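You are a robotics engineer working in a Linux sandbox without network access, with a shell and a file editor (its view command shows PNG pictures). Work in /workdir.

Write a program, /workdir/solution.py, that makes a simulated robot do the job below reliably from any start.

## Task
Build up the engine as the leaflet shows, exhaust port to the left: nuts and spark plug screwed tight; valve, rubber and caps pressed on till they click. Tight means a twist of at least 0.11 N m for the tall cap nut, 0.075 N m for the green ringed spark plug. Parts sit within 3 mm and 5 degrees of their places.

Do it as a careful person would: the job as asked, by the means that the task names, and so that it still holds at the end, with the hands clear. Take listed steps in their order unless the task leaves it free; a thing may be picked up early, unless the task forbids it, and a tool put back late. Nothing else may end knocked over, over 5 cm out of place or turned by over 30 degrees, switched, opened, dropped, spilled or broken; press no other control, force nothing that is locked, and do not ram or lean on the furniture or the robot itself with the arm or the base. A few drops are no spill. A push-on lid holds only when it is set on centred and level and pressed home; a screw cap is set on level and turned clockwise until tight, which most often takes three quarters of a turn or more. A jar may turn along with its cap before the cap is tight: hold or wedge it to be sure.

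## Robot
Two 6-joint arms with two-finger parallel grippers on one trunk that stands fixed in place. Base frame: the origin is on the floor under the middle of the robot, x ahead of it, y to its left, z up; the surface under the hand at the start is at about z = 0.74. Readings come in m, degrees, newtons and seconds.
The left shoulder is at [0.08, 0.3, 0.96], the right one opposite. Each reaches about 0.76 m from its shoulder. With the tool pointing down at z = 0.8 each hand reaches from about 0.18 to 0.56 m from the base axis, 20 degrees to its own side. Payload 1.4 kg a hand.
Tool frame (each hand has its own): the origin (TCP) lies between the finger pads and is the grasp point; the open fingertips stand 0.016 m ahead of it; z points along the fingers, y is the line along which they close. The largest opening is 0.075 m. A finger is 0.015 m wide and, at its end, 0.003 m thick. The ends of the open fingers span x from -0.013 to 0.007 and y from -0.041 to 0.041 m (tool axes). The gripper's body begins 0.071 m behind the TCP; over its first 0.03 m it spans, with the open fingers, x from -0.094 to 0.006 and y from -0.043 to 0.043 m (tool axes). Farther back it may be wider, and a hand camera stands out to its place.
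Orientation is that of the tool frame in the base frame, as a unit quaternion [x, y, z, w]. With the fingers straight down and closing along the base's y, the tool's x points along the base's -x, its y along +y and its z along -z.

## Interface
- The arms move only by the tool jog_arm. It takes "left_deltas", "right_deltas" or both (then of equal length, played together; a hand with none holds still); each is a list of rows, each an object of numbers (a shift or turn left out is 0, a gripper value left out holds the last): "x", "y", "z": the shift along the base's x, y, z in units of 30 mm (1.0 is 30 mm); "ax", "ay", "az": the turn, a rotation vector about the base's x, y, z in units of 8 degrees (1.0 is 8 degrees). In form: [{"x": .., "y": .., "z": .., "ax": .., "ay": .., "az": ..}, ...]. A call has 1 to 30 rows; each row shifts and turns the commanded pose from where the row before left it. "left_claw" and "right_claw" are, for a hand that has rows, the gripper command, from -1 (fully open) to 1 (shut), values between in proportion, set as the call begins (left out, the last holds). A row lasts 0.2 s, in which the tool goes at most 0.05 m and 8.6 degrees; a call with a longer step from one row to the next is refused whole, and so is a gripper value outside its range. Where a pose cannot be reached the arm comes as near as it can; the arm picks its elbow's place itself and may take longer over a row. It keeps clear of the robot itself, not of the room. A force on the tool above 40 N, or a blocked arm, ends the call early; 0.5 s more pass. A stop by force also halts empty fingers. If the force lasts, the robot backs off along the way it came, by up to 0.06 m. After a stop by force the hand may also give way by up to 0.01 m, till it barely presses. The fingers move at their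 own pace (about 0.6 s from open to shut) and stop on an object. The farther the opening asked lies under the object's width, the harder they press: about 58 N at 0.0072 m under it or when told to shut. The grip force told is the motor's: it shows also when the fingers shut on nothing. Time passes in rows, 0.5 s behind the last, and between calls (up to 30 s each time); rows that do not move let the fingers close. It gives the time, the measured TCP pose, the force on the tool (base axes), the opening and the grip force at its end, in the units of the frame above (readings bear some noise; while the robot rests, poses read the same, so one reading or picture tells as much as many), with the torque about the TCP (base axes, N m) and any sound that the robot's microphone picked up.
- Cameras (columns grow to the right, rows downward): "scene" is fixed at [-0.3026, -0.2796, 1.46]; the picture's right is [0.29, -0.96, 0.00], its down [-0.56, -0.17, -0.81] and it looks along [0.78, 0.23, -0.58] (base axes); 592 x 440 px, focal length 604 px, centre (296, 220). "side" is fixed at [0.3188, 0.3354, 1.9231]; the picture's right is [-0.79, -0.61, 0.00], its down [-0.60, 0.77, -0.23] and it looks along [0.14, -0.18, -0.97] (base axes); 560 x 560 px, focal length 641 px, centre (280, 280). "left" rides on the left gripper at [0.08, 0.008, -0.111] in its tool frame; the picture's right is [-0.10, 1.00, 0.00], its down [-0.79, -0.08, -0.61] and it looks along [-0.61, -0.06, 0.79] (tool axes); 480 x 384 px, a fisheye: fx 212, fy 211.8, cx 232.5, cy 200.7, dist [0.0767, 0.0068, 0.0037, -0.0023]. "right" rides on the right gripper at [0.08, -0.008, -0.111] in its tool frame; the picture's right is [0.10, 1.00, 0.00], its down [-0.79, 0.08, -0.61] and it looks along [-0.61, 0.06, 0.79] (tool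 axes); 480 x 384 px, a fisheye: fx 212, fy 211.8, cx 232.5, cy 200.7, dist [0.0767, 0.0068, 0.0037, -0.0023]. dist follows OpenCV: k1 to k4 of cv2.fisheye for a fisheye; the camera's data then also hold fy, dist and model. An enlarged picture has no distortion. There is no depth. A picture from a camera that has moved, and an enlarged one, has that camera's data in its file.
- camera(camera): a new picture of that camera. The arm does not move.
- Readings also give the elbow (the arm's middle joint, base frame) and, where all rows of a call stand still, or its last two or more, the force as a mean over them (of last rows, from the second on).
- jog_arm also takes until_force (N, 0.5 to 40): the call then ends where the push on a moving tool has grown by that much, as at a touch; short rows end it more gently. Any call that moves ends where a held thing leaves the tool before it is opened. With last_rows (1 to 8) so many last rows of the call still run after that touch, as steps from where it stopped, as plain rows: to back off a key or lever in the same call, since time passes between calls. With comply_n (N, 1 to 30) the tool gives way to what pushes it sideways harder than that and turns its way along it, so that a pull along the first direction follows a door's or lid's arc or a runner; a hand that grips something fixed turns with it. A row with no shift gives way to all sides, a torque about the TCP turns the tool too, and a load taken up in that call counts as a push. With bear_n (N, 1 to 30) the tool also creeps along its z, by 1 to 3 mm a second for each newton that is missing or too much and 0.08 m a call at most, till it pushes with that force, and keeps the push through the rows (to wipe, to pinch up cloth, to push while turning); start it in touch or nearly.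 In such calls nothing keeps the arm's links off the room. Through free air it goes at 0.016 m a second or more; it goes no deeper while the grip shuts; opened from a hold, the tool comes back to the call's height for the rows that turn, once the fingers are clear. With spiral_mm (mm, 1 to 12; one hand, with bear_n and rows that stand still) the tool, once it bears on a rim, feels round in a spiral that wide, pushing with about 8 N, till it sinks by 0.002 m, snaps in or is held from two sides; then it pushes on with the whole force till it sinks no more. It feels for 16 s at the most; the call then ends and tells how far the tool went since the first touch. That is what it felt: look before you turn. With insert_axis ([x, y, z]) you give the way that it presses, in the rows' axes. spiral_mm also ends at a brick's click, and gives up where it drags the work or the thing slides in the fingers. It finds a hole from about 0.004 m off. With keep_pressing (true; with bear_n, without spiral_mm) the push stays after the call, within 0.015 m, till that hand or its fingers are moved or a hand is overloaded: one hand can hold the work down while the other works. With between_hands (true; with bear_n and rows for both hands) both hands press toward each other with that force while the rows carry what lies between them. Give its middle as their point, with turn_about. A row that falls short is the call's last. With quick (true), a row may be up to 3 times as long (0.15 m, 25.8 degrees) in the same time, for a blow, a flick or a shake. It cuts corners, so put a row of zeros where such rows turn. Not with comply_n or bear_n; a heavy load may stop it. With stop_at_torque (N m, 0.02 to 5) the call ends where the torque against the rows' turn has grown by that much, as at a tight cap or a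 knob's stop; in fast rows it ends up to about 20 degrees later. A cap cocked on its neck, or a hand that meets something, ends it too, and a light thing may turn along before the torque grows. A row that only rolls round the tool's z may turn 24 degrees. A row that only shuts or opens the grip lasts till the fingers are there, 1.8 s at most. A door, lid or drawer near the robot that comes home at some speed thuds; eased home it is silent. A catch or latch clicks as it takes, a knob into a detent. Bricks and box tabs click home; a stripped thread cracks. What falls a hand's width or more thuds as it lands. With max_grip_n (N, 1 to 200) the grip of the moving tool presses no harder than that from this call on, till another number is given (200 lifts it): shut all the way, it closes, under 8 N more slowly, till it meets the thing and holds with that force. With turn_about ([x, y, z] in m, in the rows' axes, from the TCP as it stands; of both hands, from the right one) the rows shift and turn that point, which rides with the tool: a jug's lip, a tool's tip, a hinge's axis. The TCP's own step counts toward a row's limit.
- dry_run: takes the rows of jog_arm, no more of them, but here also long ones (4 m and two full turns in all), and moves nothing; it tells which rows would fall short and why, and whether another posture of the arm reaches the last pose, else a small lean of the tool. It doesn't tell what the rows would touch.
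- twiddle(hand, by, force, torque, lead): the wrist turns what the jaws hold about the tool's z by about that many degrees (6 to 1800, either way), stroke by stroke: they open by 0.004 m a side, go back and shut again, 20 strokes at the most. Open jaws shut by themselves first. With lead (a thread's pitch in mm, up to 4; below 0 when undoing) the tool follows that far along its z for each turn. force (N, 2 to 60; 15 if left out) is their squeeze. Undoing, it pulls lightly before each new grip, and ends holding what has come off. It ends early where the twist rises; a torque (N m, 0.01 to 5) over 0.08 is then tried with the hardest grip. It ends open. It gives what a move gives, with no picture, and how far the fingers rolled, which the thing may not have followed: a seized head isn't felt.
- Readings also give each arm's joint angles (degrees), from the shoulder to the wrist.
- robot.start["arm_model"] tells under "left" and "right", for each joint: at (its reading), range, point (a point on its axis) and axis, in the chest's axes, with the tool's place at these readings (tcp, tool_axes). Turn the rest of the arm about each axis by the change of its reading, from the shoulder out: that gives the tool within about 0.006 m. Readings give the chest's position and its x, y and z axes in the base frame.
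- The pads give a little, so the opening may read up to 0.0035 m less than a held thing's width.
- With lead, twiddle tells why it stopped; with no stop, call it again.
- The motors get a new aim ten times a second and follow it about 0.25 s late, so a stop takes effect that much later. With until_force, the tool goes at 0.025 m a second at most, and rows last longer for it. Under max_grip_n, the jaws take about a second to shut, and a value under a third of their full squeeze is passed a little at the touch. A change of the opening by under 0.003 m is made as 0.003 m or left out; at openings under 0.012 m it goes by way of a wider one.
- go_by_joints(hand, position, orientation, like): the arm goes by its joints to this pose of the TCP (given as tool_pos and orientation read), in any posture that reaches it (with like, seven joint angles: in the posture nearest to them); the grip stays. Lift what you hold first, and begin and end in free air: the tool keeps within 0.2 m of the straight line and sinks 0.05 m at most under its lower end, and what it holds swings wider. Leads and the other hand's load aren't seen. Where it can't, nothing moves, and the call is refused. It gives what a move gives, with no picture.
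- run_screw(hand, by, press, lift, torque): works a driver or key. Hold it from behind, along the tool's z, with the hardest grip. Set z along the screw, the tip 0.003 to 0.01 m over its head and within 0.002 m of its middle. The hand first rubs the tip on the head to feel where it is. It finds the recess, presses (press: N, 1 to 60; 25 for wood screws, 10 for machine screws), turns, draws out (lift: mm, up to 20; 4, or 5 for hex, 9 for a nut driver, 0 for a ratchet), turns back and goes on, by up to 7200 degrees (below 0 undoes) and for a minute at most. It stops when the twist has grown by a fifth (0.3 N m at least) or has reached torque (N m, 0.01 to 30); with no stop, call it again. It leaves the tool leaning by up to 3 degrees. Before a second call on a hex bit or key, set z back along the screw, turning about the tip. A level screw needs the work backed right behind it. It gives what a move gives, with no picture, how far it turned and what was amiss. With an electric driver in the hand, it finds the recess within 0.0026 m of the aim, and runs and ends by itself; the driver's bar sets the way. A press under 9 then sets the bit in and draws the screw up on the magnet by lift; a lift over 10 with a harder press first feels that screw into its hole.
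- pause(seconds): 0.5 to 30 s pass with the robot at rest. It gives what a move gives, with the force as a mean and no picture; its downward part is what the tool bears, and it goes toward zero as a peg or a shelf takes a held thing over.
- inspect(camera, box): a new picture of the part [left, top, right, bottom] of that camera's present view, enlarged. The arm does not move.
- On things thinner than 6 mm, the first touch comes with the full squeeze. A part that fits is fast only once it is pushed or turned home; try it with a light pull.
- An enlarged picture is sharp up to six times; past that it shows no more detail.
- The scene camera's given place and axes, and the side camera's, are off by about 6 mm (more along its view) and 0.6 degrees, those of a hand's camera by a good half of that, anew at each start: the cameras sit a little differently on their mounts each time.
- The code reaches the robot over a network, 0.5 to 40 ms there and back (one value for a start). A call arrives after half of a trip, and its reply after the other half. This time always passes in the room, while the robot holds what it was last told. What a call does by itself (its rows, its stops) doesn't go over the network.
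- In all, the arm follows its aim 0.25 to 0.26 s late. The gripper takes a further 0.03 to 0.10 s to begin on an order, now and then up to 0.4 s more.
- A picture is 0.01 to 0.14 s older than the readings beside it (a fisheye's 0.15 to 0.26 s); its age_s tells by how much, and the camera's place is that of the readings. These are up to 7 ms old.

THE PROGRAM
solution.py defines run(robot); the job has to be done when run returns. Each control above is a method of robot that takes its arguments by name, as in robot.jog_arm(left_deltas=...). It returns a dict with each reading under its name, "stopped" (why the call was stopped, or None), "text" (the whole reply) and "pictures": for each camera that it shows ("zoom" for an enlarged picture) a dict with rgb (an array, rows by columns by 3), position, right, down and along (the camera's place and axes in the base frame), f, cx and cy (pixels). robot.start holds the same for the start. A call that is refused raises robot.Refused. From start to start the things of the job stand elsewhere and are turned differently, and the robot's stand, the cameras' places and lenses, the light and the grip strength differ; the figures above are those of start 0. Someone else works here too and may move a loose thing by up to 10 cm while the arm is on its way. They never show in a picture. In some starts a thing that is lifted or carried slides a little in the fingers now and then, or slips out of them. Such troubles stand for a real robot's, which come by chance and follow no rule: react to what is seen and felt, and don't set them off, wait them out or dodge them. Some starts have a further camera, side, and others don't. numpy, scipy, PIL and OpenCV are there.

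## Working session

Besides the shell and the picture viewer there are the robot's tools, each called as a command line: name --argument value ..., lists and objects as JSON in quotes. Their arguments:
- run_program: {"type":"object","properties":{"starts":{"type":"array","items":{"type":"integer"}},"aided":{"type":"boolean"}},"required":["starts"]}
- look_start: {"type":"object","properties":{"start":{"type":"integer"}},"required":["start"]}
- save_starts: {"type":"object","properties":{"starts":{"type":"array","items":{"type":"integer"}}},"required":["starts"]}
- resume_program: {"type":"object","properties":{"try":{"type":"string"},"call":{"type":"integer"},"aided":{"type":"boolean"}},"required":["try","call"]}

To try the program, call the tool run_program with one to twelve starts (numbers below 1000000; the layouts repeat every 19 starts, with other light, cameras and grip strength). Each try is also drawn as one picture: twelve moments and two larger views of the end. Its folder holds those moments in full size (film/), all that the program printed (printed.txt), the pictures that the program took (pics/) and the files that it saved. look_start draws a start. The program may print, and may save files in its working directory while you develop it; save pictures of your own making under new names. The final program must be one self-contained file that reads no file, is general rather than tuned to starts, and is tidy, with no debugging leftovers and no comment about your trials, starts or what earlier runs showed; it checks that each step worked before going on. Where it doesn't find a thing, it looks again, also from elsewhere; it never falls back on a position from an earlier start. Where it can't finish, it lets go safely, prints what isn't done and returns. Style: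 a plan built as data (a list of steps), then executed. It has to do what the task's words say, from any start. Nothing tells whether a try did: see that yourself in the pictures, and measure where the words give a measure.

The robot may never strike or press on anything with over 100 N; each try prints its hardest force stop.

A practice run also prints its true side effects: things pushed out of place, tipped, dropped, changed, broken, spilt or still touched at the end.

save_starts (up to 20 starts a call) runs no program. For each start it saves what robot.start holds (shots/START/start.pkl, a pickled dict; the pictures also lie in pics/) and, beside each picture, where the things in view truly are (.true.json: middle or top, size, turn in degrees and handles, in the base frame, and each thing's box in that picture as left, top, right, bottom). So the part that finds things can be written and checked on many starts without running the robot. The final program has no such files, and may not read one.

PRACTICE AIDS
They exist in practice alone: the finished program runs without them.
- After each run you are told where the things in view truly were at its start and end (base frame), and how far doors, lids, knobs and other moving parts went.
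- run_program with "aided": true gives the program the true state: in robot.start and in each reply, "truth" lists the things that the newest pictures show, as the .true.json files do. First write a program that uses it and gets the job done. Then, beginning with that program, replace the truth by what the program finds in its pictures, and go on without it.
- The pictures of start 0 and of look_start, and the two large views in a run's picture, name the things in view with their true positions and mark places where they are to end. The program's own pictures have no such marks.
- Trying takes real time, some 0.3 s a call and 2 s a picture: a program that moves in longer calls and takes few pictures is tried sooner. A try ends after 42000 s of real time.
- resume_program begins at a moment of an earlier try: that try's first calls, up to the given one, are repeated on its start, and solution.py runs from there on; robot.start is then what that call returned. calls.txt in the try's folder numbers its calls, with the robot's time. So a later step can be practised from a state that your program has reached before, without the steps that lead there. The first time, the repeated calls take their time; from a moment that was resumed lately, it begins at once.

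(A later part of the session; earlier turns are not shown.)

```bash
cd /workdir; cat src/e_arm.py
```

```text
# ---------------------------------------------------------------- the room and the arms

class Body(Frame):
    """A thing with a shape and a pose."""

    def __init__(self, name, shape, T, parent=None, halo=-0.25 * MM):
        super().__init__(T, parent, shape)
        self.name, self.halo = name, halo

    def centre(self):
        return apply(self.world(), self.shape.middle)


def trunk_shape():
    s = Shape(10)
    s.box((-250, -380, 815), (135, 380, 895), "black")
    s.box((-160, -50, 895), (-30, 50, 1500), "black")
    return s.finish()


class Room:
    """Everything that stands on or by the bench."""

    def __init__(self):
        self.trunk = Body("trunk", trunk_shape(), np.eye(4))
        self.bodies = []
        self.engine = None
        self.walls = np.zeros((0, 4))

    def clearance(self, balls, skip=(), table=True):
        """The least gap between the balls (rows of x, y, z and radius) and the things."""
        balls = balls.reshape(-1, 4)
        least = (balls[:, 2] - balls[:, 3]).min() - TABLE if table else 1.0
        for wall in self.walls:
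            least = min(least, (balls[:, :3] @ wall[:3] + wall[3] - balls[:, 3]).min())
        low, high = (balls[:, :3] - balls[:, 3:]).min(0), (balls[:, :3] + balls[:, 3:]).max(0)
        for body in self.bodies:
            centre = body.centre()
            if body not in skip and norm(centre - np.clip(centre, low, high)) < body.shape.radius + 0.04:
                least = min(least, body.shape.gap(apply(inv(body.world()), balls[:, :3]), balls[:, 3]))
        return least


def carried(poses, balls):
    """Balls given in a frame, at each of its poses."""
    points = balls[:, :3] @ np.swapaxes(poses[..., :3, :3], -1, -2) + poses[..., None, :3, 3]
    return np.concatenate([points, np.broadcast_to(balls[:, 3:], points.shape[:-1] + (1,))], -1)


def hand_balls(opening):
    """Balls that cover the hand; those far from the fingertips are padded, since their place is less sure."""
    finger = FINGER_BALLS + [0, opening / 2, 0, 0]
    balls = np.vstack([finger, finger * [1, -1, 1, 1], PALM_BALLS])
    balls[:, 3] += 0.03 * np.maximum(np.linalg.norm(balls[:, :3] * [1, 0, 1], axis=1) - 0.02, 0)
    return balls


def stance(yaw, pitch, roll=0.0):
    """Tool orientations that lean from straight down towards a heading, then roll about the fingers."""
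    return turns(2, yaw) @ turns(1, -pitch) @ DOWN @ turns(2, roll)


def poses_of(positions, matrices):
    T = np.zeros(np.broadcast_shapes(np.shape(positions)[:-1], np.shape(matrices)[:-2]) + (4, 4))
    T[..., :3, :3], T[..., :3, 3], T[..., 3, 3] = matrices, positions, 1
    return T


FOLDED = np.radians([0, -52, 130, 58, 90, 0])
ROOM_TO_LIMITS = 4 * DEG
MOST_OPEN = 0.075
JOINT_COST = np.array([1.5, 1.0, 1.0, 0.6, 0.6, 0.4])
STIFFNESS = np.array([80.0, 80.0, 80.0, 10.0, 10.0, 10.0])


class Arm:
    """One arm with its hand and camera. Poses are the true ones, as far as they are known."""

    def __init__(self, robot, side, room):
        self.robot, self.side, self.room = robot, side, room
        self.linkage = Linkage(robot.start, side)
        self.lens = robot.start["pictures"][side]
        self.other = self.load = self.aim = None
        self.fix, self.fixed_at = np.eye(4), FOLDED
        self.adrift = False
        self.read(robot.start)
        axes = rot(rotvec(np.c_[self.lens["right"], self.lens["down"], self.lens["along"]]))
        self.mount = inv(self.told) @ pose(self.lens["position"], axes)

    # ---- readings

    def read(self, reply):
        self.reply = reply
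        self.told = pose(reply[self.side + "_tool_pos"], Rotation.from_quat(reply[self.side + "_orientation"]).as_matrix())
        self.q = self.linkage.solve(self.told)[0]
        self.opening = float(reply[self.side + "_opening"])
        if self.aim is None:
            self.aim = self.q
        self.hand = Frame(self.correction(self.q) @ self.modelled())
        self.fingers = [Body("finger", shape, pose((0, side * self.opening / 2, 0)), self.hand, 1.2 * MM)
                        for side, shape in FINGERS.items()]
        self.palm = Body("palm", PALM, np.eye(4), self.hand, 3 * MM)
        if self.load is not None:
            self.load.parent = self.hand

    def modelled(self):
        return self.linkage.true(self.q, self.aim - self.q)[2]

    def correction(self, q):
        """What the last sighting of the engine added to the model; it fades away from that posture."""
        share = math.exp(-(norm(q - self.fixed_at) / 0.6) ** 2)
        anchor = self.linkage.links(self.fixed_at)[2]
        return blend(anchor, self.fix @ anchor, share) @ inv(anchor)

    def learn(self):
        """Keep what a fit has found of the hand's pose."""
        self.fix, self.fixed_at = self.hand.T @ inv(self.modelled()), self.q

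    def postures(self, T):
        """The readings that give these poses of the hand, and the room left to the joints' limits."""
        middle = self.linkage.readings(T.reshape(-1, 4, 4)[-1])[0]
        return self.linkage.readings(inv(self.correction(middle)) @ T)

    def friction(self, q):
        """How far the command must be ahead of each joint to keep it moving."""
        load = np.abs(self.linkage.weight(q))
        return (np.array([0.35, 0.35, 0.6, 1.0, 0.95, 0.74]) + load * [0, 0.12, 0.08, 0.25, 0, 0]) * DEG

    # ---- keeping clear

    def limb_balls(self, q):
        points, axes, _ = self.linkage.true(q)
        back = unit(points[..., 2, :] - points[..., 3, :])
        knee = points[..., 2, :] + 0.055 * np.cross(axes[..., 2, :], back)
        spans = [(points[..., 1, :], points[..., 2, :], 5, 0.05), (knee, points[..., 3, :], 6, 0.045),
                 (points[..., 4, :], points[..., 4, :] - 0.06 * axes[..., 4, :], 3, 0.04)]
        return np.stack([np.concatenate([a + (b - a) * share, np.full(a.shape[:-1] + (1,), radius)], -1)
                         for a, b, count, radius in spans for share in np.linspace(0, 1, count)], -2)

    def outline(self, q):
        """A few coarse balls for the whole arm."""
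        hand = np.array([(-0.04, 0, -0.15, 0.04), (-0.07, 0, -0.07, 0.06), (-0.02, 0, -0.07, 0.06),
                         (-0.01, 0, -0.015, 0.045), (0.04, 0, -0.122, 0.025), (0.088, 0, -0.122, 0.025)])
        if self.load is not None:
            hand = np.vstack([hand, np.r_[apply(self.load.T, self.load.shape.middle), self.load.shape.radius]])
        return np.concatenate([self.limb_balls(q), carried(self.linkage.true(q)[2], hand)], -2)

    def apart(self, q, other_q):
        a, b = self.outline(q).reshape(-1, 1, 4), self.other.outline(other_q).reshape(1, -1, 4)
        return float((np.linalg.norm(a[..., :3] - b[..., :3], axis=2) - a[..., 3] - b[..., 3]).min())

    def clearance(self, q, opening=None, skip=(), table=True):
        """The least gap between the empty arm, in any of these postures, and the room or the trunk."""
        hand = carried(self.linkage.true(q)[2], hand_balls(self.opening if opening is None else opening))
        limbs = self.limb_balls(q)
        outer = np.concatenate([hand[..., ::3, :], hand[..., -8:, :], limbs[..., 6:, :]], -2).reshape(-1, 4)
        least = min(self.room.trunk.shape.gap(outer[:, :3], outer[:, 3]) - 0.012,
                    self.room.clearance(limbs[..., 3:, :], skip) - 0.01)
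        return least if least < 0 else min(least, self.room.clearance(hand, skip, table))

    def free(self, path):
        """The least gap on a way through open space, the load and the other arm included."""
        skip = [self.load]
        least = min(self.apart(path, self.other.q) - 0.005, self.clearance(path, skip=skip))
        if self.load is not None and least > 0:
            load = carried(self.linkage.true(path)[2] @ self.load.T, self.load.shape.skin)
            outer = load.reshape(-1, 4)
            least = min(least, self.room.clearance(load, skip), self.room.trunk.shape.gap(outer[:, :3], outer[:, 3]))
        return least

    def divided(self, corners, shift, turn_by):
        """Postures along straight lines in joint space, close enough for the tool to move in such steps."""
        path = [corners[0][None]]
        for a, b in zip(corners, corners[1:]):
            T = self.linkage.links(np.linspace(a, b, 9))[2]
            steps = np.array([gap(P, Q) for P, Q in zip(T, T[1:])])
            count = 8 * max(np.linalg.norm(steps[:, :3], axis=1).max() / shift,
                            np.linalg.norm(steps[:, 3:], axis=1).max() / turn_by)
            path.append(np.linspace(a, b, int(count) + 2)[1:])
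        return np.vstack(path)

    def detours(self, start, goal):
        yield []
        for lift in (8, 16, 28):
            up = np.array([0, -lift, 0, lift / 2, 0, 0]) * DEG
            yield [(start + goal) / 2 + up]
            yield [start + up]
            yield [goal + up]
            yield [start + up, goal + up]
        yield [np.r_[q[0], FOLDED[1:]] for q in (start, goal)]
        chance = np.random.default_rng(0)
        for spread in np.linspace(0.1, 0.5, 60):
            up = np.array([0, -spread, 0, 0, 0, 0])
            yield [q + up + chance.normal(0, spread / 2, 6) for q in (start, goal)]

    def route(self, goal):
        """Corners in joint space of a free way to a posture."""
        ends = [min(self.free(q[None]), 0.02) - 0.003 for q in (self.q, goal)]
        limits = self.linkage.limits + [ROOM_TO_LIMITS, -ROOM_TO_LIMITS]
        for detour in self.detours(self.q, goal):
            corners = [self.q] + [np.clip(q, np.maximum(limits[:, 0], [-2, -2, 0.5, -2, 0, -3]), limits[:, 1])
                                  for q in detour] + [goal]
            path = self.divided(corners, 0.02, 8 * DEG)
            if (self.free(path[:3]) > min(ends) and self.free(path[-3:]) > min(ends)
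                    and (len(path) < 7 or self.free(path[3:-3]) > max(min(ends), 0.012))):
                return corners
        raise Trouble(f"the {self.side} arm finds no free way")

    # ---- moving

    def play(self, aims, **options):
        """Command these postures, one a row. Tells why the arm stopped early, if it did."""
        rows, last = [], self.linkage.links(self.aim)[2]
        for q, T in zip(aims, self.linkage.links(np.asarray(aims))[2]):
            step = gap(last, T)
            count = int(max(norm(step[:3]) / 0.049, norm(step[3:]) / (8.5 * DEG))) + 1
            values = np.r_[step[:3] / 0.03, step[3:] / (8 * DEG)] / count
            for k in range(count):
                rows.append((dict(zip(("x", "y", "z", "ax", "ay", "az"), values.tolist())),
                             pose(last[:3, 3] + step[:3] * (k + 1) / count,
                                  rot(step[3:] * (k + 1) / count) @ last[:3, :3])))
            last = T
        for first in range(0, len(rows), 30):
            part = rows[first:first + 30]
            reply = self.robot.jog_arm(**{self.side + "_deltas": [row for row, _ in part]}, **options)
            trouble = reply["stopped"] or ("out of reach" if "out of reach" in reply["text"] else None)
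            self.aim = None if trouble else self.linkage.solve(part[-1][1])[0]
            self.read(reply)
            if trouble:
                self.adrift = True
                return trouble
        return None

    def follow(self, path, rest=2, push=0.0):
        """Go along postures, with the command ahead of each joint by its friction and by a push."""
        path = np.vstack([self.q, path])
        leads, lead = [], np.clip((self.aim - self.q) / self.friction(self.q), -1, 1)
        for k in range(1, len(path)):
            ahead = path[min(k + 2, len(path) - 1)] - path[k - 1]
            moving = np.minimum(np.abs(ahead) / (0.12 * DEG), 1) ** 2
            lead = moving * np.sign(ahead) + (1 - moving) * lead * 0.5
            leads.append(lead)
        aims = path[1:] + np.array(leads) * self.friction(path[1:]) + push
        return self.play(np.vstack([aims] + [aims[-1]] * rest))

    def travel(self, goal, rest=2):
        """Go through open space to a posture."""
        if self.adrift:
            self.anchor()
        speed = 0.04 if self.load is None else 0.032
        trouble = self.follow(self.divided(self.route(goal), speed, 8 * DEG)[1:], rest)
        if trouble or np.abs(self.q - goal).max() > 6 * DEG:
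            raise Trouble(f"the {self.side} arm did not get through: {trouble}")

    def anchor(self):
        """Set the command anew, since it is not known exactly after a stop."""
        try:
            reply = self.robot.go_by_joints(hand=self.side, position=self.told[:3, 3].tolist(),
                                            orientation=Rotation.from_matrix(self.told[:3, :3]).as_quat().tolist(),
                                            like=list(self.reply[self.side + "_joint angles"]))
        except self.robot.Refused:
            return
        self.aim, self.adrift = self.q, False
        self.read(reply)

    def park(self):
        goal = FOLDED + [-5 * DEG, 0, 0, 0, 0, 0]
        if np.abs(self.q - goal).max() > 6 * DEG:
            self.travel(goal, rest=0)

    def glide(self, goal, step=0.012, rest=2):
        """Go straight to a pose."""
        way = gap(self.hand.T, goal)
        count = int(max(norm(way[:3]) / step, norm(way[3:]) / (500 * step * DEG))) + 1
        path, room = self.postures(np.array([blend(self.hand.T, goal, (k + 1) / count) for k in range(count)]))
        if room.min() < -3 * DEG:
            raise Trouble(f"the {self.side} arm cannot reach")
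        return self.follow(path, rest)

    def jaws(self, opening, force=200, rows=1):
        """Open or shut the fingers; they press with this force at the most."""
        claw = float(np.clip(1 - 2 * opening / MOST_OPEN, -1, 1))
        return self.play([self.aim] * rows, **{self.side + "_claw": claw}, max_grip_n=force)

    # ---- seeing

    def box_round(self, centre, half):
        """The box of the fisheye picture whose enlargement covers a square, given as slopes off the axis."""
        lens = self.lens
        matrix = np.array([[lens["f"], 0, lens["cx"]], [0, lens.get("fy", lens["f"]), lens["cy"]], [0, 0, 1.0]])
        dist, size = np.array(lens["dist"], float), lens["rgb"].shape[1::-1]
        corners = np.array([[-1, -1], [1, -1], [1, 1], [-1, 1.0]])
        pixels = cv2.fisheye.distortPoints((centre + half * corners)[None], matrix, dist)[0]
        box = np.array([max(pixels[0, 0], pixels[3, 0]), max(pixels[0, 1], pixels[1, 1]),
                        min(pixels[1, 0], pixels[2, 0]), min(pixels[2, 1], pixels[3, 1])])
        box[:2] = np.clip(box[:2], 0, np.array(size) - 20.0)
        box[2:] = np.clip(box[2:], box[:2] + 20, size)
        return box.tolist()

    def picture(self, point, radius):
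        """An enlarged picture of the ball round a point."""
        local = apply(inv(self.hand.T @ self.mount), point)
        depth = max(local[2], 0.03)
        half = min(max(radius * norm(local) / depth ** 2, 0.17), 1.1)
        reply = self.robot.inspect(camera=self.side, box=self.box_round(np.clip(local[:2] / depth, -1.3, 1.3), half))
        view = View(reply["pictures"]["zoom"], Frame(self.mount, self.hand))
        view.arm, view.covers = self, self.fingers + [self.palm]
        return view

    def cover(self):
        """The arm as another camera sees it."""
        return self.fingers + [self.palm, Body("camera", CAMERA, np.eye(4), self.hand, 2 * MM)]

    def viewpoints(self, point, far, rise, want=None):
        """Postures from which the camera sees a point past the fingers, the most convenient first."""
        outward = heading(point - self.linkage.foot)
        yaw, pitch, roll, distance = (a.ravel() for a in np.meshgrid(
            outward + np.arange(-180, 180, 15) * DEG, np.arange(90 - rise[1], 91 - rise[0], 8) * DEG,
            np.array([-70, -35, 0, 35, 70]) * DEG, np.linspace(*far, 4)))
        R = stance(yaw, pitch, roll)
        eyes = point - R[:, :, 2] * distance[:, None]
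        R = R @ turns(1, np.array(11 * DEG))
        q, room = self.linkage.readings(poses_of(eyes - R @ self.mount[:3, 3], R))
        cost = np.linalg.norm((q - self.q) * JOINT_COST, axis=1) + 8 * (distance - far[0])
        if want is not None:
            cost += want(eyes)
        order = [k for k in np.argsort(cost) if room[k] > 2 * ROOM_TO_LIMITS]
        return q[order], eyes[order]

    def face(self, point, far=(0.2, 0.32), rise=(35, 90), want=None, sees=None, avoid=None):
        """Take the camera to where it sees a point. Tells whether there is such a place."""
        ways = 0
        for q, eye in itertools.islice(zip(*self.viewpoints(point, far, rise, want)), 400):
            if avoid is not None and self.apart(q, avoid) < 0.02:
                continue
            if (sees is None or sees(eye)) and self.free(q[None]) > 0.025:
                try:
                    self.travel(q, rest=3)
                    return True
                except Trouble:
                    ways += 1
                    if ways > 2:
                        break
        return False
```

```bash
cd /workdir; cat src/f_start.py src/g_parts.py dev/harness.py dev/build.py
```

```text
# ---------------------------------------------------------------- getting one's bearings

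def tint(rgb):
    """Redness, yellowness and brightness, all as logarithms."""
    r, g, b = np.moveaxis(np.log(np.asarray(rgb, np.float32) + 8), -1, 0)
    return np.stack([r - g, g - b, (r + g + b) / 3], -1)


def lock(view, engine, frame, covers=(), turn_by=8, reach=24):
    """Find a badly known frame, which carries the engine or the camera, by the engine's edges. Gives the match."""
    start, results = frame.T.copy(), []
    ray = unit(engine.centre() - view.eye())
    motions = [about(view.eye(), rot(ray * a * DEG)) for a in range(-turn_by, turn_by + 1, 2)]
    for _, motion in guesses(view, engine, covers, motions, reach, 5, keep=2):
        frame.T = start.copy()
        move_frame(frame, motion if frame is engine else inv(motion))
        fit([(view, engine)], [frame], covers, reach=20)
        match, count = fit([(view, engine)], [frame], covers)[0]
        results.append((match * min(count / 150, 1), frame.T.copy(), frame.spread))
    match, frame.T, frame.spread = max(results, key=lambda result: result[0])
    return match


def spot_engine(view):
    """The engine, found by its red plate, and how well it matches."""
    cell = 4 * MM
    grid = np.stack(np.broadcast_arrays(np.arange(0.15, 0.95, cell)[None], np.arange(-0.7, 0.7, cell)[:, None], TABLE), -1)
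    colour = tint(cv2.remap(view.soft, view.project(grid).astype(np.float32), None, cv2.INTER_LINEAR))
    red = ((colour[..., 0] > 0.5) & (colour[..., 1] < 0.5 * colour[..., 0])).astype(np.uint8)
    red = cv2.morphologyEx(red, cv2.MORPH_OPEN, np.ones((2, 2), np.uint8))
    blobs = cv2.connectedComponents(cv2.dilate(red, np.ones((9, 9), np.uint8)))[1] * red
    sizes = np.bincount(blobs.ravel(), minlength=2)
    best, shape = (None, 0.0), engine_shape()
    for number in 1 + np.argsort(-sizes[1:])[:3]:
        if sizes[number] < 100:
            break
        points = grid[blobs == number]
        middle = (points.min(0) + points.max(0)) / 2
        tries = []
        for yaw in np.arange(-200, 21, 5) * DEG:
            body = Body("engine", shape, pose(middle - 0.055 * compass(yaw), rot(Z * yaw)))
            tries.append(guesses(view, body, [], [np.eye(4)], 16, 4)[0] + (body,))
        for _, motion, body in sorted(tries, key=lambda item: -item[0])[:3]:
            body.T[:3, 3] = view.on_level(view.project(apply(motion, body.T[:3, 3])), TABLE)
            start = body.doubt((0.05, 0.05, 0.02), (0.05, 0.05, 0.2)).T.copy()
            fit([(view, body)], [body], reach=16)
            match, count = fit([(view, body)], [body])[0]
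            if match * min(count / 150, 1) > best[1] and norm(body.T[:3, 3] - start[:3, 3]) < 0.08:
                best = body, match * min(count / 150, 1)
        if best[1] > 0.6:
            break
    return best


def find_mount(arm):
    """Find how the camera sits on the hand from the look of the fingers."""
    camera, pairs = Frame(arm.mount).doubt(3 * MM, 0.3 * DEG), []
    for opening in (0.07, 0.03):
        arm.jaws(opening, rows=3)
        view = arm.picture(apply(arm.hand.T, [0, 0, -0.015]), 0.075)
        view.frame, camera.parent = camera, None
        for finger in arm.fingers:
            pairs.append((view, Body("finger", finger.shape, finger.T)))
        view.covers = [Body("palm", PALM, np.eye(4), halo=3 * MM)]
    fit(pairs, [camera], reach=20)
    if min(match for match, _ in fit(pairs, [camera])) < 0.4:
        return False
    arm.mount = camera.T
    return True


BENCH = (-0.57, -0.255), (0.55, 0.44)


def unknown_shape():
    """The space that is kept out of till the things on the bench have been seen."""
    s = Shape(50)
    s.box((-600, -260, 0), (600, 450, 190), "grey")
    s.solid([(x, y, z) for x in (-560, 130) for y, z in ((100, 0), (250, 380), (450, 380), (450, 0))], "grey")
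    return s.finish()


class Eyes:
    """What the two hand cameras find out about the arms and the engine."""

    def __init__(self, robot):
        self.robot, self.room = robot, Room()
        self.arms = [Arm(robot, side, self.room) for side in ("left", "right")]
        self.arms[0].other, self.arms[1].other = self.arms[::-1]
        self.engine, self.sightings = None, []

    def place(self, x, y, z=0.0):
        """A point given in mm in the engine's frame."""
        return apply(self.engine.T, np.array([x, y, z]) * MM)

    def set_engine(self, engine):
        """Stand the engine level on the bench; the bench's walls go with it."""
        engine.T = pose((*engine.T[:2, 3], TABLE), rot(Z * heading(engine.T[:3, 0])))
        self.engine = self.room.engine = engine
        right, back = engine.T[:3, 0], engine.T[:3, 1]
        self.room.walls = np.array([np.r_[right, -right @ apply(engine.T, (*BENCH[0], 0))],
                                    np.r_[-back, back @ apply(engine.T, (*BENCH[1], 0))]])

    def wide_views(self):
        for arm in self.arms:
            yield arm.picture(np.array([0.48, 0.3 * arm.linkage.foot[1], TABLE]), 0.24)
        for name, picture in self.robot.start["pictures"].items():
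            if name not in ("left", "right"):
                twice = {key: 2 * picture[key] for key in ("f", "cx", "cy")}
                twice["rgb"] = cv2.resize(picture["rgb"], None, fx=2, fy=2, interpolation=cv2.INTER_CUBIC)
                axes = rot(rotvec(np.c_[picture["right"], picture["down"], picture["along"]]))
                yield View(twice, Frame(pose(picture["position"], axes)))
        for swivel in (25, 0, 50, -20):
            for arm in self.arms:
                yaw = -math.copysign(swivel * DEG, arm.linkage.foot[1])
                spot = arm.linkage.foot * [1, 1, 0] + 0.28 * compass(yaw) + 1.06 * Z
                arm.travel(arm.postures(pose(spot, stance(yaw, 20 * DEG)))[0], rest=3)
                yield arm.picture(spot * [1, 1, 0] + 0.15 * compass(yaw) + TABLE * Z, 0.24)
                arm.park()

    def find_engine(self):
        best = None, 0.0
        for count, view in enumerate(self.wide_views()):
            best = max(best, spot_engine(view), key=lambda found: found[1])
            if best[1] > 0.8 or (best[1] > 0.7 and count > 2):
                return best[0]
        if best[1] < 0.5:
            raise Trouble("the engine is not to be seen")
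        return best[0]

    def covers(self, arm):
        """What may hide things from an arm's camera."""
        return [body for body in self.room.bodies if body.name != "unknown"] + arm.other.cover()

    def sight(self, arm, rough=False):
        """Take a picture of the engine and learn from it where the hand is. Tells whether that worked."""
        view = arm.picture(self.place(45, 0, 80), 0.15)
        arm.hand.doubt(0.03 if rough else 0.004, 0.08 if rough else 0.02)
        match = lock(view, self.engine, arm.hand, self.covers(arm), *((8, 24) if rough else (0, 8)))
        if match < 0.7:
            arm.read(arm.reply)
            return False
        self.sightings.append((arm.linkage, arm.q, arm.aim - arm.q, inv(self.engine.T) @ arm.hand.T, arm.hand.spread / 8))
        return True

    def study(self, arm, views=7):
        """Look at the engine from postures that tell most about the arm's errors."""
        target, done = self.place(45, 0, 70), 0
        for _ in range(2 * views):
            postures = arm.viewpoints(target, (0.27, 0.36), (35, 90))[0]
            postures = postures[thinned(len(postures), 150)]
            doubts = []
            for q in postures:
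                influence = arm.linkage.influence(q, np.zeros(6))[1] * np.array([1, 1, 1, 0.15, 0.15, 0.15])[:, None]
                doubts.append(math.log(np.trace(influence @ arm.linkage.spread @ influence.T))
                              - (0.35 if done else 3) * norm((q - arm.q) * JOINT_COST))
            for q in postures[np.argsort(doubts)[::-1]]:
                if norm(q - arm.q) > 0.3 and arm.free(q[None]) > 0.025 and (done > 1 or arm.linkage.true(q)[2][2, 3] > 1.01):
                    arm.travel(q, rest=3)
                    break
            if self.sight(arm, rough=done < 3):
                done += 1
                calibrate(self.sightings, self.engine, True)
                self.set_engine(self.engine)
                arm.read(arm.reply)
            if done == views:
                return
        if done < 4:
            raise Trouble(f"the {arm.side} camera does not make out the engine")

    def get_bearings(self):
        """Lift the hands, find the engine and learn the errors of the arms and cameras."""
        for arm in self.arms:
            arm.glide(pose(arm.hand.T[:3, 3] + [-0.01, 0, 0.13], stance(0.0, 8 * DEG)), step=0.03)
            if not find_mount(arm):
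                arm.glide(shifted(arm.hand.T, [-0.04, 0, 0.02]), step=0.03)
                find_mount(arm)
            arm.jaws(0.06)
        self.set_engine(self.find_engine())
        self.room.bodies = [self.engine, Body("unknown", unknown_shape(), np.eye(4), self.engine)]
        for arm in self.arms:
            arm.other.park()
            self.study(arm)


# ---------------------------------------------------------------- the parts, and how they may be held

def pinch(centre, across, width, reach, leans, cost=0.0):
    """Holds that close along a line through a part (mm), with the fingertips reaching so far past it.

    A lean is the tool's angle from the part's axis; above zero the hand's camera is on the low side."""
    holds = []
    for lean in leans:
        R = stance(heading(across) - math.pi / 2, lean * DEG)
        position = np.array(centre) - R @ [-0.3 * reach, 0, 16 - reach]
        holds.append((pose(position * MM, R), width * MM, cost))
    return holds


def wall_pinch(bore, outside, top, depth, sides, leans):
    """Holds with one finger in a bore and one outside, their lowest corner so deep under the top (mm)."""
    holds = []
    blade = np.vstack([[(FINGER_EDGE, 0, -59), (FINGER_EDGE, 0, 16)], np.c_[FINGER[:, 1], 0 * FINGER[:, 1], FINGER[:, 0]]])
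    for side, way, lean in itertools.product(sides, (1, -1), leans):
        out = compass(side * DEG)
        R = stance(heading(way * out) - math.pi / 2, lean * DEG)
        along, z = blade @ R.T @ np.cross(out, Z), blade @ R[2]
        low = z.argmin()
        rim = z[low] + depth
        ends = [np.interp(rim, z[part], along[part]) for part in (slice(low, None, -1), slice(low, None))]
        inner = math.sqrt(bore ** 2 - ((ends[0] - ends[1]) / 2) ** 2)
        position = out * (inner + outside) / 2 - np.cross(out, Z) * np.mean(ends) + Z * (top - rim)
        holds.append((pose(position * MM, R), (outside - inner) * MM, abs(lean - 20) / 60))
    return holds


def lying(radius, middle, roll=0.0, slant=0.0):
    """A part on its side, with its middle over the origin."""
    return pose((0, 0, radius * MM), rot(Y * (90 + slant) * DEG) @ rot(Z * roll * DEG)) @ pose((0, 0, -middle * MM))


UPRIGHT = np.eye(4)


def upside_down(height):
    return pose((0, 0, height * MM), rot(X * math.pi))


class Kind:
    """A sort of part. Its frame has z up as it sits in the engine, and the origin at its lower end."""

    def __init__(self, name, shape, order, holds, grip, rests):
        self.name, self.shape, self.order, self.grip, self.rests = name, shape, order, grip, rests
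        self.spins = poses_of(np.zeros(3), turns(2, np.arange(order or 24) * 2 * math.pi / (order or 24)))
        self.holds, self.widths, self.costs = (np.array(column) for column in zip(*holds))


ANY_LEAN = range(-96, 104, 8)
STEEP = range(-24, 66, 6)

OIL_CAP = Kind("oil cap", oil_cap_shape(), 0, pinch((0, 0, 17), Y, 26, 5, range(-176, 181, 8)), 40,
               [UPRIGHT, upside_down(24.2), lying(13, 16)])
VALVE = Kind("valve", valve_shape(), 2,
             pinch((0, 0, 30.5), Y, 48, 4, ANY_LEAN) + pinch((0, 0, 30.5), X, 44, 4, ANY_LEAN, 0.3), 40, [UPRIGHT])
RUBBER = Kind("rubber", rubber_shape(), 0, pinch((0, 0, 21), Y, 36.7, 7, ANY_LEAN), 25,
              [UPRIGHT, upside_down(30), lying(18.3, 15)])
DOWEL = Kind("dowel", dowel_shape(), 0, pinch((0, 0, 10.5), Y, 10, 4.5, ANY_LEAN), 40, [UPRIGHT, lying(5, 8)])
BASE_GASKET = Kind("base gasket", gasket_shape(86, 26.6, 5.4, "green"), 4,
                   wall_pinch(26.6, 43, 0.75, 5.5, [0], STEEP), 20, [UPRIGHT])
BARREL = Kind("barrel", barrel_shape(), 1, wall_pinch(21.2, 47, 74, 13, [0, 90, 180, 270], STEEP), 200, [UPRIGHT])
HEAD_GASKET = Kind("head gasket", gasket_shape(80, 22, 4, "copper"), 4,
                   wall_pinch(22, 40, 0.75, 5.5, [0], STEEP), 20, [UPRIGHT])
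HEAD = Kind("head", head_shape(), 2, pinch((0, 0, 27), X, 33.2, 9, STEEP), 200, [UPRIGHT])
WASHER = Kind("washer", washer_shape(), 0, pinch((0, 0, 1.25), Y, 16, 3.5, STEEP), 40, [UPRIGHT])
NUT = Kind("nut", nut_shape(), 0, pinch((0, 0, 19), Y, 13, 3.5, ANY_LEAN), 40, [UPRIGHT, lying(6.5, 13, 30)])
PLUG = Kind("plug", plug_shape(), 0, pinch((0, 0, 46), Y, 12, 5, ANY_LEAN), 200, [lying(10.3, 35, 30)])
PLUG_CAP = Kind("plug cap", plug_cap_shape(), 0, pinch((0, 0, 27), Y, 21, 5, ANY_LEAN), 40, [UPRIGHT, lying(10.5, 23)])


class Part(Body):
    def __init__(self, kind, T):
        super().__init__(kind.name, kind.shape, T)
        self.kind, self.fitted = kind, False

    def hand_over(self, parent):
        self.T = self.world() if parent is None else inv(parent.world()) @ self.world()
        self.parent = parent


# ---------------------------------------------------------------- planning a move

LOW_BALLS = {k: hand_balls(k * MM) for k in range(0, 80, 4)}
MARGINS = (7 * MM, 4.5 * MM, 3 * MM)


def exit_way(T):
    """The most upward way in the plane of the fingers."""
    return unit(Z - T[..., 2:3, 1] * T[..., :3, 1])


class Station:
    """The ways in which one arm can hold a part at one pose, and what each costs."""

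    def __init__(self, arm, part, T, rise, taking, extra=None, skip=()):
        self.arm, self.kind, self.T, self.taking, self.skip = arm, part.kind, T, taking, [part, *skip]
        kind = part.kind
        self.poses = T @ kind.spins[None] @ kind.holds[:, None]
        self.rise = rise * exit_way(self.poses)
        self.q, room = arm.linkage.readings(self.poses)
        room = np.minimum(room, arm.linkage.readings(poses_of(self.poses[..., :3, 3] + self.rise, self.poses[..., :3, :3]))[1])
        balls = hand_balls(kind.widths.max() + 2 * MARGINS[-1])
        low = (self.poses[..., 2, :3] @ balls[:, :3].T - balls[:, 3]).min(-1) + self.poses[..., 2, 3] - TABLE
        cost = (kind.costs[:, None] / 2 + np.exp(-np.maximum(room, 0) / (8 * DEG)) * 2 + np.exp(-np.maximum(low, 0) / (1.5 * MM))
                + 0.1 * (self.q[..., 5] / 1.5) ** 2 + 0.15 * (self.q[..., 4] - math.pi / 2) ** 2
                + 3 * self.poses[..., 2, 1] ** 2 + (0 if extra is None else extra(self.poses)))
        self.costs = np.where((room > 2 * DEG) & (low > 0.3 * MM), cost, np.inf)
        self.openings = np.zeros(self.costs.shape)

    def check(self, hold, spin):
        """Add what the things round about cost."""
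        T, best = self.poses[hold, spin], np.inf
        path = self.arm.linkage.readings(np.array([shifted(T, k * self.rise[hold, spin]) for k in (0, 0.3, 1)]))[0]
        for margin in MARGINS if self.taking else MARGINS[-1:]:
            opening = min(self.kind.widths[hold] + 2 * margin, MOST_OPEN)
            balls = carried(T, hand_balls(opening))
            least = self.arm.clearance(path, opening, self.skip, table=False)
            if least > 0.3 * MM and (balls[:, 2] - balls[:, 3]).min() > TABLE + 0.3 * MM:
                cost = 2 * math.exp(-least / (2.5 * MM)) + self.taking * (MARGINS[0] - margin) * 120
                if cost < best:
                    best, self.openings[hold, spin] = cost, opening
            if least > 6 * MM or least < -6 * MM:
                break
        self.costs[hold, spin] += best
        self.openings[hold, spin] = max(self.openings[hold, spin], MM)

    def best(self, hold):
        """The best spin for a hold, once that is sure; else None."""
        spin = int(self.costs[hold].argmin())
        if self.openings[hold, spin]:
            return spin
        self.check(hold, spin)
        return None


class Move:
    """One arm's way to take a part at one station and to put it down at another."""

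    def __init__(self, source, target):
        self.source, self.target, self.arm = source, target, source.arm

    def cost(self):
        return float((self.source.costs.min(1) + self.target.costs.min(1)).min())

    def confirm(self):
        """Check the best hold against the things round about. Tells whether it already was."""
        self.hold = int((self.source.costs.min(1) + self.target.costs.min(1)).argmin())
        self.spins = [station.best(self.hold) for station in (self.source, self.target)]
        return None not in self.spins

    def settle(self):
        while self.cost() < np.inf and not self.confirm():
            pass
        return self.cost()

    def grasp(self):
        """The tool's pose in the part's frame, and how far the fingers open."""
        return inv(self.source.T) @ self.source.poses[self.hold, self.spins[0]], self.source.openings[self.hold, self.spins[0]]

    def goal(self):
        """The part's pose at the target."""
        return self.target.poses[self.hold, self.spins[1]] @ inv(self.grasp()[0])


import pickle,time,traceback,glob,os,sys
np.set_printoptions(precision=2,suppress=True,linewidth=170)
class Counted:
    def __init__(s,robot): s.robot=robot;s.start=robot.start;s.Refused=robot.Refused;s.n=0;s.last=robot.start;s.log=[]
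    def __getattr__(s,k):
        f=getattr(s.robot,k)
        def call(**a):
            s.n+=1;r=f(**a)
            if 't' in r: s.last=r
            with open('replies.txt','a') as o: o.write(f"{s.n} {k} {({x:(len(y) if x.endswith('deltas') else y) for x,y in a.items()})} stopped={r.get('stopped')} | "+' / '.join(l for l in r['text'].split('\n') if not l.startswith(('left_','right_','chest')))+'\n')
            return r
        return call
def _named():
    g={k:v for k,v in globals().items() if isinstance(v,(type,Shape)) or callable(v) and getattr(v,'__module__',None)==__name__ or type(v).__name__=='Kind'}
    for k,v in list(g.items()):
        if type(v).__name__=='Kind': g[k+'.shape']=v.shape
    g.update({f'F{k}':v for k,v in FINGERS.items()})
    return g
def checkpoint(state,label=''):
    names={id(v):k for k,v in _named().items()};names[id(ROBOT)]='ROBOT'
    class P(pickle.Pickler):
        def persistent_id(s,o): return names.get(id(o))
    r=ROBOT.last
    with open(f"ck_{r['t']:.1f}_{ROBOT.n}.pkl",'wb') as f:
        pickle.dump((np.r_[r['left_tool_pos'],r['right_tool_pos']],ROBOT.n),f);P(f).dump(state)
    print(f"CK call {ROBOT.n} t {r['t']:.0f} cpu {time.process_time():.0f} {label}")
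def load_ck(path,robot=None):
    names=_named();names['ROBOT']=robot
    class U(pickle.Unpickler):
        def persistent_load(s,k): return names[k]
    with open(path,'rb') as f:
        n=pickle.load(f)[1];return U(f).load(),n
def restore():
    r=ROBOT.start
    if r['t']==0: return None
    here=np.r_[r['left_tool_pos'],r['right_tool_pos']]
    files=[f for dt in (0,.1,-.1) for f in sorted(glob.glob(f"/workdir/runs/*/ck_{r['t']+dt:.1f}_*.pkl"),reverse=True)]
    best=min(files,key=lambda f:round(norm(pickle.load(open(f,'rb'))[0]-here),4))
    state,ROBOT.n=load_ck(best,ROBOT);print('resumed',best);return state
def pack(view,**kw):
    a=view.arm
    return dict(rgb=cv2.imencode('.png',view.rgb)[1],f=view.f,cx=view.centre[0]+.5,cy=view.centre[1]+.5,hand=view.frame.parent.T.copy(),mount=view.frame.T.copy(),
        side=a.side,opening=a.opening,q=a.q.copy(),oq=a.other.q.copy(),ohand=a.other.hand.T.copy(),oopening=a.other.opening,**kw)
def show(view,bodies,name='',covers=()):
    im=(255*(view.rgb[...,::-1]/255.)**(1/1.3)).astype(np.uint8).copy()
    for k,b in enumerate(bodies):
        n,p,a=visible(view,b,covers,250,border=0)
        for u,v in view.project(apply(b.world(),p)): cv2.circle(im,(int(round(u*4)),int(round(v*4))),3,[(0,255,0),(255,255,0),(255,0,255),(0,255,255)][k%4],-1,cv2.LINE_AA,2)
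    cv2.putText(im,f'{ROBOT.n} {name}',(4,14),0,.5,(0,255,255),1);cv2.imwrite(f'v{ROBOT.n:04d}_{len(glob.glob(f"v{ROBOT.n:04d}*"))}.jpg',im)
def run(robot):
    global ROBOT
    ROBOT=Counted(robot);out=sys.stdout;sys.stdout=open('log.txt','w',buffering=1)
    try: script(ROBOT,restore())
    except Exception: traceback.print_exc(file=sys.stdout)
    sys.stdout.close();sys.stdout=out;print(''.join(open('log.txt').readlines()[-3:])[-400:])
import sys,glob
parts=sorted(glob.glob('/workdir/src/[a-z]_*.py'))
s=''.join(open(f).read() for f in parts)
for f in sys.argv[1:]: s+='\n'+open(f).read()
compile(s,'solution.py','exec')
open('/workdir/solution.py','w').write(s)
```

```bash
cd /workdir; cat dev/lib.py dev/mock.py dev/mont.py dev/exp5.py dev/exp8.py dev/exp9.py dev/rec.py; ls runs; ls start0 start0/pics
```

```text
import glob,pickle,sys,os,time,json
for _f in sorted(glob.glob('/workdir/src/[a-z]_*.py')): exec(compile(open(_f).read(),_f,'exec'))
from mont import mont
np.set_printoptions(precision=2,suppress=True,linewidth=170)
def campose(P): return pose(P['position'],cv2.Rodrigues(cv2.Rodrigues(np.c_[P['right'],P['down'],P['along']])[0])[0])
def draw(view,bodies,covers=(),most=3000,scale=1,gain=1.3,img=None,col=None):
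    im=(255*(view.rgb[...,::-1]/255.)**(1/gain)).astype(np.uint8).copy() if img is None else img
    if scale!=1 and img is None: im=cv2.resize(im,None,fx=scale,fy=scale,interpolation=cv2.INTER_CUBIC)
    for k,b in enumerate(bodies):
        n,p,a=visible(view,b,covers,most,border=0)
        for u,v in (view.project(apply(b.world(),p))+.5)*scale-.5:
            cv2.circle(im,(int(round(u*4)),int(round(v*4))),3,col or [(0,255,0),(255,255,0),(255,0,255),(0,255,255)][k%4],-1,cv2.LINE_AA,2)
    return im
class Frozen:
    """keeps sample counts fixed while shape parameters vary"""
    def __init__(s,builder): s.b=builder;s.counts=None
    def __call__(s,p,fresh=False):
        old=Shape.count
        if fresh or s.counts is None:
            s.counts=[]
            def c(self,l,least=1): n=old(self,l,least);s.counts.append(n);return n
        else:
            it=iter(s.counts)
            def c(self,l,least=1): return next(it)
        Shape.count=c
        try: return s.b(p)
        finally: Shape.count=old
def shape_fit(builder,p,names,items,rounds=((10,3),(6,1.5),(4,1),(4,.8)),most=1200,prior=5.,refit=True):
    """items: (pairs, free, covers); bodies that use the shape have .fitme=True"""
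    F=Frozen(builder);p=dict(p)
    for reach,sig in rounds:
        S=F(p,True);alt=[F({**p,k:p[k]+.002}) for k in names];m=len(names)
        H=np.eye(m)/prior**2;g=np.zeros(m);rms=[]
        for pairs,free,covers in items:
            for v,b in pairs:
                if getattr(b,'fitme',0): b.shape=S
            if refit: fit(pairs,free,covers,reach=reach)
            n=6*len(free);A=np.zeros((n+m,n+m));r=np.zeros(n+m)
            for v,b in pairs:
                t=Trace(v,b,covers,reach,most)
                if not len(t.points): continue
                e,bel=t.match(sig);w=bel/(bel+.25)/max(sig,1)**2
                J=np.c_[t.jacobian(free),np.zeros((len(e),m))]
                if getattr(b,'fitme',0):
                    T=b.world();eye=apply(inv(T),v.eye());sl=t.pull()[1]@T[:3,:3]
                    for k,a in enumerate(alt): J[:,n+k]=np.sum((a.outline(eye)[0][t.numbers]-t.points)*sl,1)/.002
                A+=J.T@(J*w[:,None]);r+=J.T@(w*e);rms.append(np.sqrt((w*e*e).sum()/(w.sum()+1e-9)))
            for k,f in enumerate(free):
                o=slice(6*k,6*k+6);A[o,o]+=f.info;r[o]-=f.info@between(f.prior,f.T)
            K=np.linalg.solve(A[:n,:n],np.c_[A[:n,n:],r[:n]]) if n else np.zeros((0,m+1))
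            H+=A[n:,n:]-A[n:,:n]@K[:,:-1];g+=r[n:]-A[n:,:n]@K[:,-1]
        d=np.linalg.solve(H,g)
        for k,x in zip(names,d): p[k]+=x
    S=F(p,True)
    for pairs,free,covers in items:
        for v,b in pairs:
            if getattr(b,'fitme',0): b.shape=S
    print('rms %.2f'%np.mean(rms),', '.join('%s=%.2f'%(k,p[k]) for k in names))
    return p
def undist(P,f=260,n=(560,480)):
    u,v=np.meshgrid(np.arange(n[0])+.5,np.arange(n[1])+.5);c=np.array([n[0]/2,n[1]*.62])
    K=np.array([[P['f'],0,P['cx']-.5],[0,P['fy'],P['cy']-.5],[0,0,1]])
    m=cv2.fisheye.distortPoints(np.dstack([(u-c[0])/f,(v-c[1])/f]).reshape(1,-1,2),K,P['dist']).reshape(n[1],n[0],2).astype(np.float32)
    return dict(P,rgb=cv2.remap(P['rgb'],m,None,cv2.INTER_CUBIC),f=f,cx=c[0],cy=c[1])
def unpack(d):
    hand=Frame(d['hand']);v=View(dict(rgb=cv2.imdecode(d['rgb'],1),f=d['f'],cx=d['cx'],cy=d['cy']),Frame(d['mount'],hand));v.d=d
    def cov(h,op): return [Body("finger", shape, pose((0, side * op / 2, 0)), h, 1.2 * MM) for side, shape in FINGERS.items()]+[Body("palm", PALM, np.eye(4), h, 3 * MM)]
    v.covers=cov(hand,d['opening']);v.others=cov(Frame(d['ohand']),d['oopening']);return v
def ortho(views,E,cell=.8,z=0.004,xr=(-570,520),yr=(-270,320)):
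    xs=np.arange(*xr,cell);ys=np.arange(yr[1],yr[0],-cell)
    G=apply(E,np.stack(np.broadcast_arrays(xs[None,:]*MM,ys[:,None]*MM,z),-1));out=np.zeros(G.shape,np.uint8);best=np.zeros(G.shape[:2])
    for v in views:
        px=v.project(G);way=v.eye()-G;sc=v.inside(px)*way[...,2]/np.sum(way*way,-1)
        m=sc>best;im=cv2.remap(v.rgb[...,::-1].copy(),px.astype(np.float32),None,cv2.INTER_LINEAR);out[m]=im[m];best[m]=sc[m]
    return (255*(out/255.)**(1/1.3)).astype(np.uint8)
from lib import *
class Fake:
    class Refused(Exception): pass
    def __init__(s,n): s.start=pickle.load(open(f'/workdir/shots/{n}/start.pkl','rb'))
def put(arm,q,opening=None):
    T=arm.linkage.links(q)[2];r=dict(arm.reply);r[arm.side+'_tool_pos']=T[:3,3];r[arm.side+'_orientation']=Rotation.from_matrix(T[:3,:3]).as_quat()
    if opening is not None: r[arm.side+'_opening']=opening
    arm.aim=None;arm.read(r)
import sys,cv2,numpy as np
def mont(ims,cols,out='/tmp/a.png',scale=1,gain=1):
    ims=[cv2.imread(i) if isinstance(i,str) else i for i in ims]
    h=max(i.shape[0] for i in ims);w=max(i.shape[1] for i in ims)
    W=np.zeros((h*((len(ims)+cols-1)//cols),w*cols,3),np.uint8)
    for k,i in enumerate(ims):
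        if i.ndim==2: i=cv2.cvtColor(i,cv2.COLOR_GRAY2BGR)
        W[k//cols*h:k//cols*h+i.shape[0],k%cols*w:k%cols*w+i.shape[1]]=i
    if gain!=1: W=(255*(W/255.)**(1/gain)).astype(np.uint8)
    if scale!=1: W=cv2.resize(W,None,fx=scale,fy=scale,interpolation=cv2.INTER_AREA if scale<1 else cv2.INTER_CUBIC)
    cv2.imwrite(out,W)
if __name__=='__main__':
    mont(sys.argv[3:],int(sys.argv[1]),scale=float(sys.argv[2]),gain=1.3)
def run(robot):
    e=Eyes(robot);out=dict(start={k:v for k,v in robot.start.items() if k!='pictures'},views=[])
    try:
        e.get_bearings();print('bearings',e.arms[0].reply['t'],e.arms[1].reply['t'],len(e.sightings),time.process_time())
        cells=apply(e.engine.T,level(np.array(list(itertools.product(np.arange(-.52,.51,.025),np.arange(-.25,.3,.025)))),.01))
        loc=apply(inv(e.engine.T),cells)
        cells=cells[(cells[:,0]>.16)&(e.engine.shape.distance(loc)>.012)&~((loc[:,0]<.0)&(loc[:,1]>.2))]
        wanted=np.full(len(cells),2.);tries=np.zeros(len(cells))
        near=np.linalg.norm(cells[:,None]-cells,axis=2)
        for rnd in range(12):
            w=wanted*(tries<2)*(wanted>0)
            if w.sum()<3: break
            k=np.argmax(((near<.2)@w)*(w>0));target=cells[k];tries[near[k]<.06]+=1
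            arm=min(e.arms,key=lambda a:norm(a.linkage.foot-target));arm.other.park()
            if not arm.face(target,far=(.33,.45),rise=(45,90),sees=lambda eye:not e.engine.shape.hides(apply(inv(e.engine.T),eye),apply(inv(e.engine.T),target[None]),.005)[0]): print('no view',target);continue
            probe=View(dict(rgb=np.zeros((480,600,3),np.uint8),f=220,cx=300,cy=230),Frame(arm.mount,arm.hand))
            way=probe.eye()-cells;far=np.linalg.norm(way,axis=1)
            covers=e.covers(arm)+arm.fingers+[arm.palm]
            ok=probe.inside(probe.project(cells))&(far<.55)&(way[:,2]/far>.6)&unhidden(probe,cells,covers)&(wanted>0)
            for t in range(8):
                gain=(near<.1)@(ok*1.)
                j=np.argmax(gain*ok)
                if not ok.any() or (gain[j]<8 and t): break
                v=arm.picture(cells[ok&(near[j]<.1)].mean(0),.11);got=ok&v.inside(v.project(cells),25)
                wanted[got]-=1;ok&=~got;ok[j]=False;out['views'].append(pack(v,stop=rnd))
        print('survey',rnd,len(out['views']),(wanted==2).sum(),(wanted==1).sum(),arm.reply['t'],time.process_time())
    except Exception: traceback.print_exc()
    out.update(engine=e.engine.T,errors=[a.linkage.errors for a in e.arms],mounts=[a.mount for a in e.arms],sightings=[(s[0] is e.arms[1].linkage,)+s[1:] for s in e.sightings])
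    pickle.dump(out,open('data.pkl','wb'))
def script(robot,e):
    if e is None:
        e=Eyes(robot);e.get_bearings();checkpoint(e,'bearings')
    e.room.bodies=[e.engine]
    arm=e.arms[1];arm.other.park();log=[]
    tgt=e.place(29,-29,184+35);out=heading(tgt-arm.linkage.foot)
    def rec(tag): log.append((tag,arm.q.copy(),arm.aim.copy(),np.r_[arm.reply['right_ft_force'],arm.reply['right_ft_torque']]))
    def see(tag):
        v=arm.picture(e.place(0,0,150),.06);m=arm.hand.T.copy();arm.hand.doubt(.003,.01)
        r=fit([(v,e.engine)],[arm.hand],reach=16);r=fit([(v,e.engine)],[arm.hand])
        print(tag,'q-goal',(arm.q-goal)/DEG,'model',(m[:3,3]-T[:3,3])*1000,'seen',(arm.hand.T[:3,3]-T[:3,3])*1000,'sd',np.sqrt(np.diag(arm.hand.spread))[:3]*1000,'%.2f'%r[0][0]);return v
    for pitch in (25,65):
        T=pose(tgt,stance(out,pitch*DEG));goal=arm.postures(T)[0];arm.travel(goal);rec('travel')
        f=arm.friction(goal);sg=np.array([1,1,-1,1,1,1.])
        aim=goal+sg*f
        for k in range(14):
            back=aim-sg*(2*f+1.0*DEG)
            arm.play([back,back,back,aim,aim,aim] if k<7 else [back,back,back]+[aim-sg*d*DEG for d in (.8,.55,.35,.2,.08,0,0)]);rec('ilc')
            v=see(f'{pitch} ilc{k}')
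            if k%7>1: aim=aim-.8*(arm.q-goal)
        show(v,[e.engine])
        arm.play([arm.q]*3);rec('relax');see('relax')
        q0=arm.q.copy()
        for j in (3,4):
            for d in (1.0,1.1,1.2,1.3,1.4,1.5,1.6,1.7,1.8):
                a=q0.copy();a[j]+=d*DEG;arm.play([a]*2);rec('ramp');print('ramp',j,d,(arm.q-q0)/DEG)
            arm.play([arm.q]*2);q0=arm.q.copy()
    pickle.dump((log,arm.linkage.errors),open('data.pkl','wb'))
def script(robot,e):
    e.room.bodies=[e.engine]
    arm=e.arms[1];arm.other.park();log=[]
    tgt=e.place(29,-29,184+35);out=heading(tgt-arm.linkage.foot)
    def see(tag):
        v=arm.picture(e.place(0,0,140),.075);raw=arm.linkage.true(arm.q,0.)[2];h=arm.hand.doubt(.003,.01)
        r=fit([(v,e.engine)],[arm.hand],reach=16);r=fit([(v,e.engine)],[arm.hand])
        J=arm.linkage.jacobian(arm.q);w=np.array([1,1,1,.15,.15,.15]);g=gap(raw,arm.hand.T)
        print(tag,'q',(arm.q-goal)/DEG,'lead',(arm.aim-arm.q)/DEG,'jr',np.array(arm.reply['right_joint angles'])[JOINTS]-j0,'seen-raw',g[:3]*1000,g[3:]/DEG)
    T=pose(tgt,stance(out,25*DEG));goal=arm.postures(T)[0];arm.travel(goal);j0=np.array(arm.reply['right_joint angles'])[JOINTS]
    print({k:v for k,v in arm.reply.items() if k.startswith('right')})
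    arm.play([goal]*2)
    for j,amp,sub in ((0,1.5,.25),(4,3,.8)):
        for sg in (1,-1,1):
            a=goal.copy();a[j]+=sg*amp*DEG;arm.play([a]*3);see(f'move{j} {sg}')
            a[j]=arm.q[j];arm.play([a]*3);see('relax   ')
            a[j]-=sg*sub*DEG;arm.play([a]*3);see('counter ')
        arm.play([goal]*2)
    for k in range(5):
        arm.play([arm.aim]);print(arm.reply['right_tool_pos'],arm.reply['right_orientation'],arm.reply['right_joint angles'],(arm.q-goal)/DEG)
    for k in range(8):
        a=arm.aim.copy();a[5]+=.25*DEG*(-1)**k;arm.play([a]);print(arm.reply['right_tool_pos'],arm.reply['right_orientation'],arm.reply['right_joint angles'],(arm.q-goal)/DEG)
import pickle,time,traceback
def pack(view,**kw):
    a=view.arm
    return dict(rgb=cv2.imencode('.png',view.rgb)[1],f=view.f,cx=view.centre[0]+.5,cy=view.centre[1]+.5,hand=view.frame.parent.T.copy(),mount=view.frame.T.copy(),
        side=a.side,opening=a.opening,q=a.q.copy(),oq=a.other.q.copy(),ohand=a.other.hand.T.copy(),oopening=a.other.opening,**kw)
002_start0
003_start0
005_start0
005_start11
005_start13
005_start14
005_start16
005_start2
005_start37
005_start4
006_start27
006_start9
007_start2
008_start27
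008_start28
008_start9
009_start0
010_start1
010_start9
011_start9
012_start9
013_start0
013_start9
014_start0
014_start9
015_start9
016_start9
017_start9
018_start9
start0:
pics

start0/pics:
000_left.json
000_left.png
000_right.json
000_right.png
000_scene.json
000_scene.png
000_side.json
000_side.png
```

look_start --start 9

```text
t: 0.0
left_tool_pos: [0.3995, 0.3067, 0.883]
left_orientation: [0.002, 1.0, 0.009, 0.008]
left_ft_force: [0.2, -0.4, 0.2]
left_ft_torque: [-0.01, -0.03, -0.01]
left_opening: 0.075
left_grasp_force: 0.0
left_joint angles: [-0.5, 26.6, 0.0, 93.9, 58.6, 91.0, -0.7]
left_elbow: [0.198, 0.3009, 1.196]
right_tool_pos: [0.3982, -0.306, 0.8834]
right_orientation: [-0.003, 1.0, -0.01, 0.006]
right_ft_force: [-0.5, 0.1, -0.7]
right_ft_torque: [0.0, -0.02, -0.04]
right_opening: 0.075
right_grasp_force: 0.1
right_joint angles: [-0.4, 26.5, 0.0, 93.9, 58.9, 91.1, -0.7]
right_elbow: [0.1979, -0.301, 1.196]
chest position: [-0.0001, 0.0002, 0.9601]
chest axes: [[1.0, 0.0, 0.0], [0.0, 1.0, 0.0], [0.0, 0.0, 1.0]]
pictures: runs/019_start9/pics/000_scene.png, runs/019_start9/pics/000_right.png, runs/019_start9/pics/000_left.png, runs/019_start9/pics/000_side.png
```

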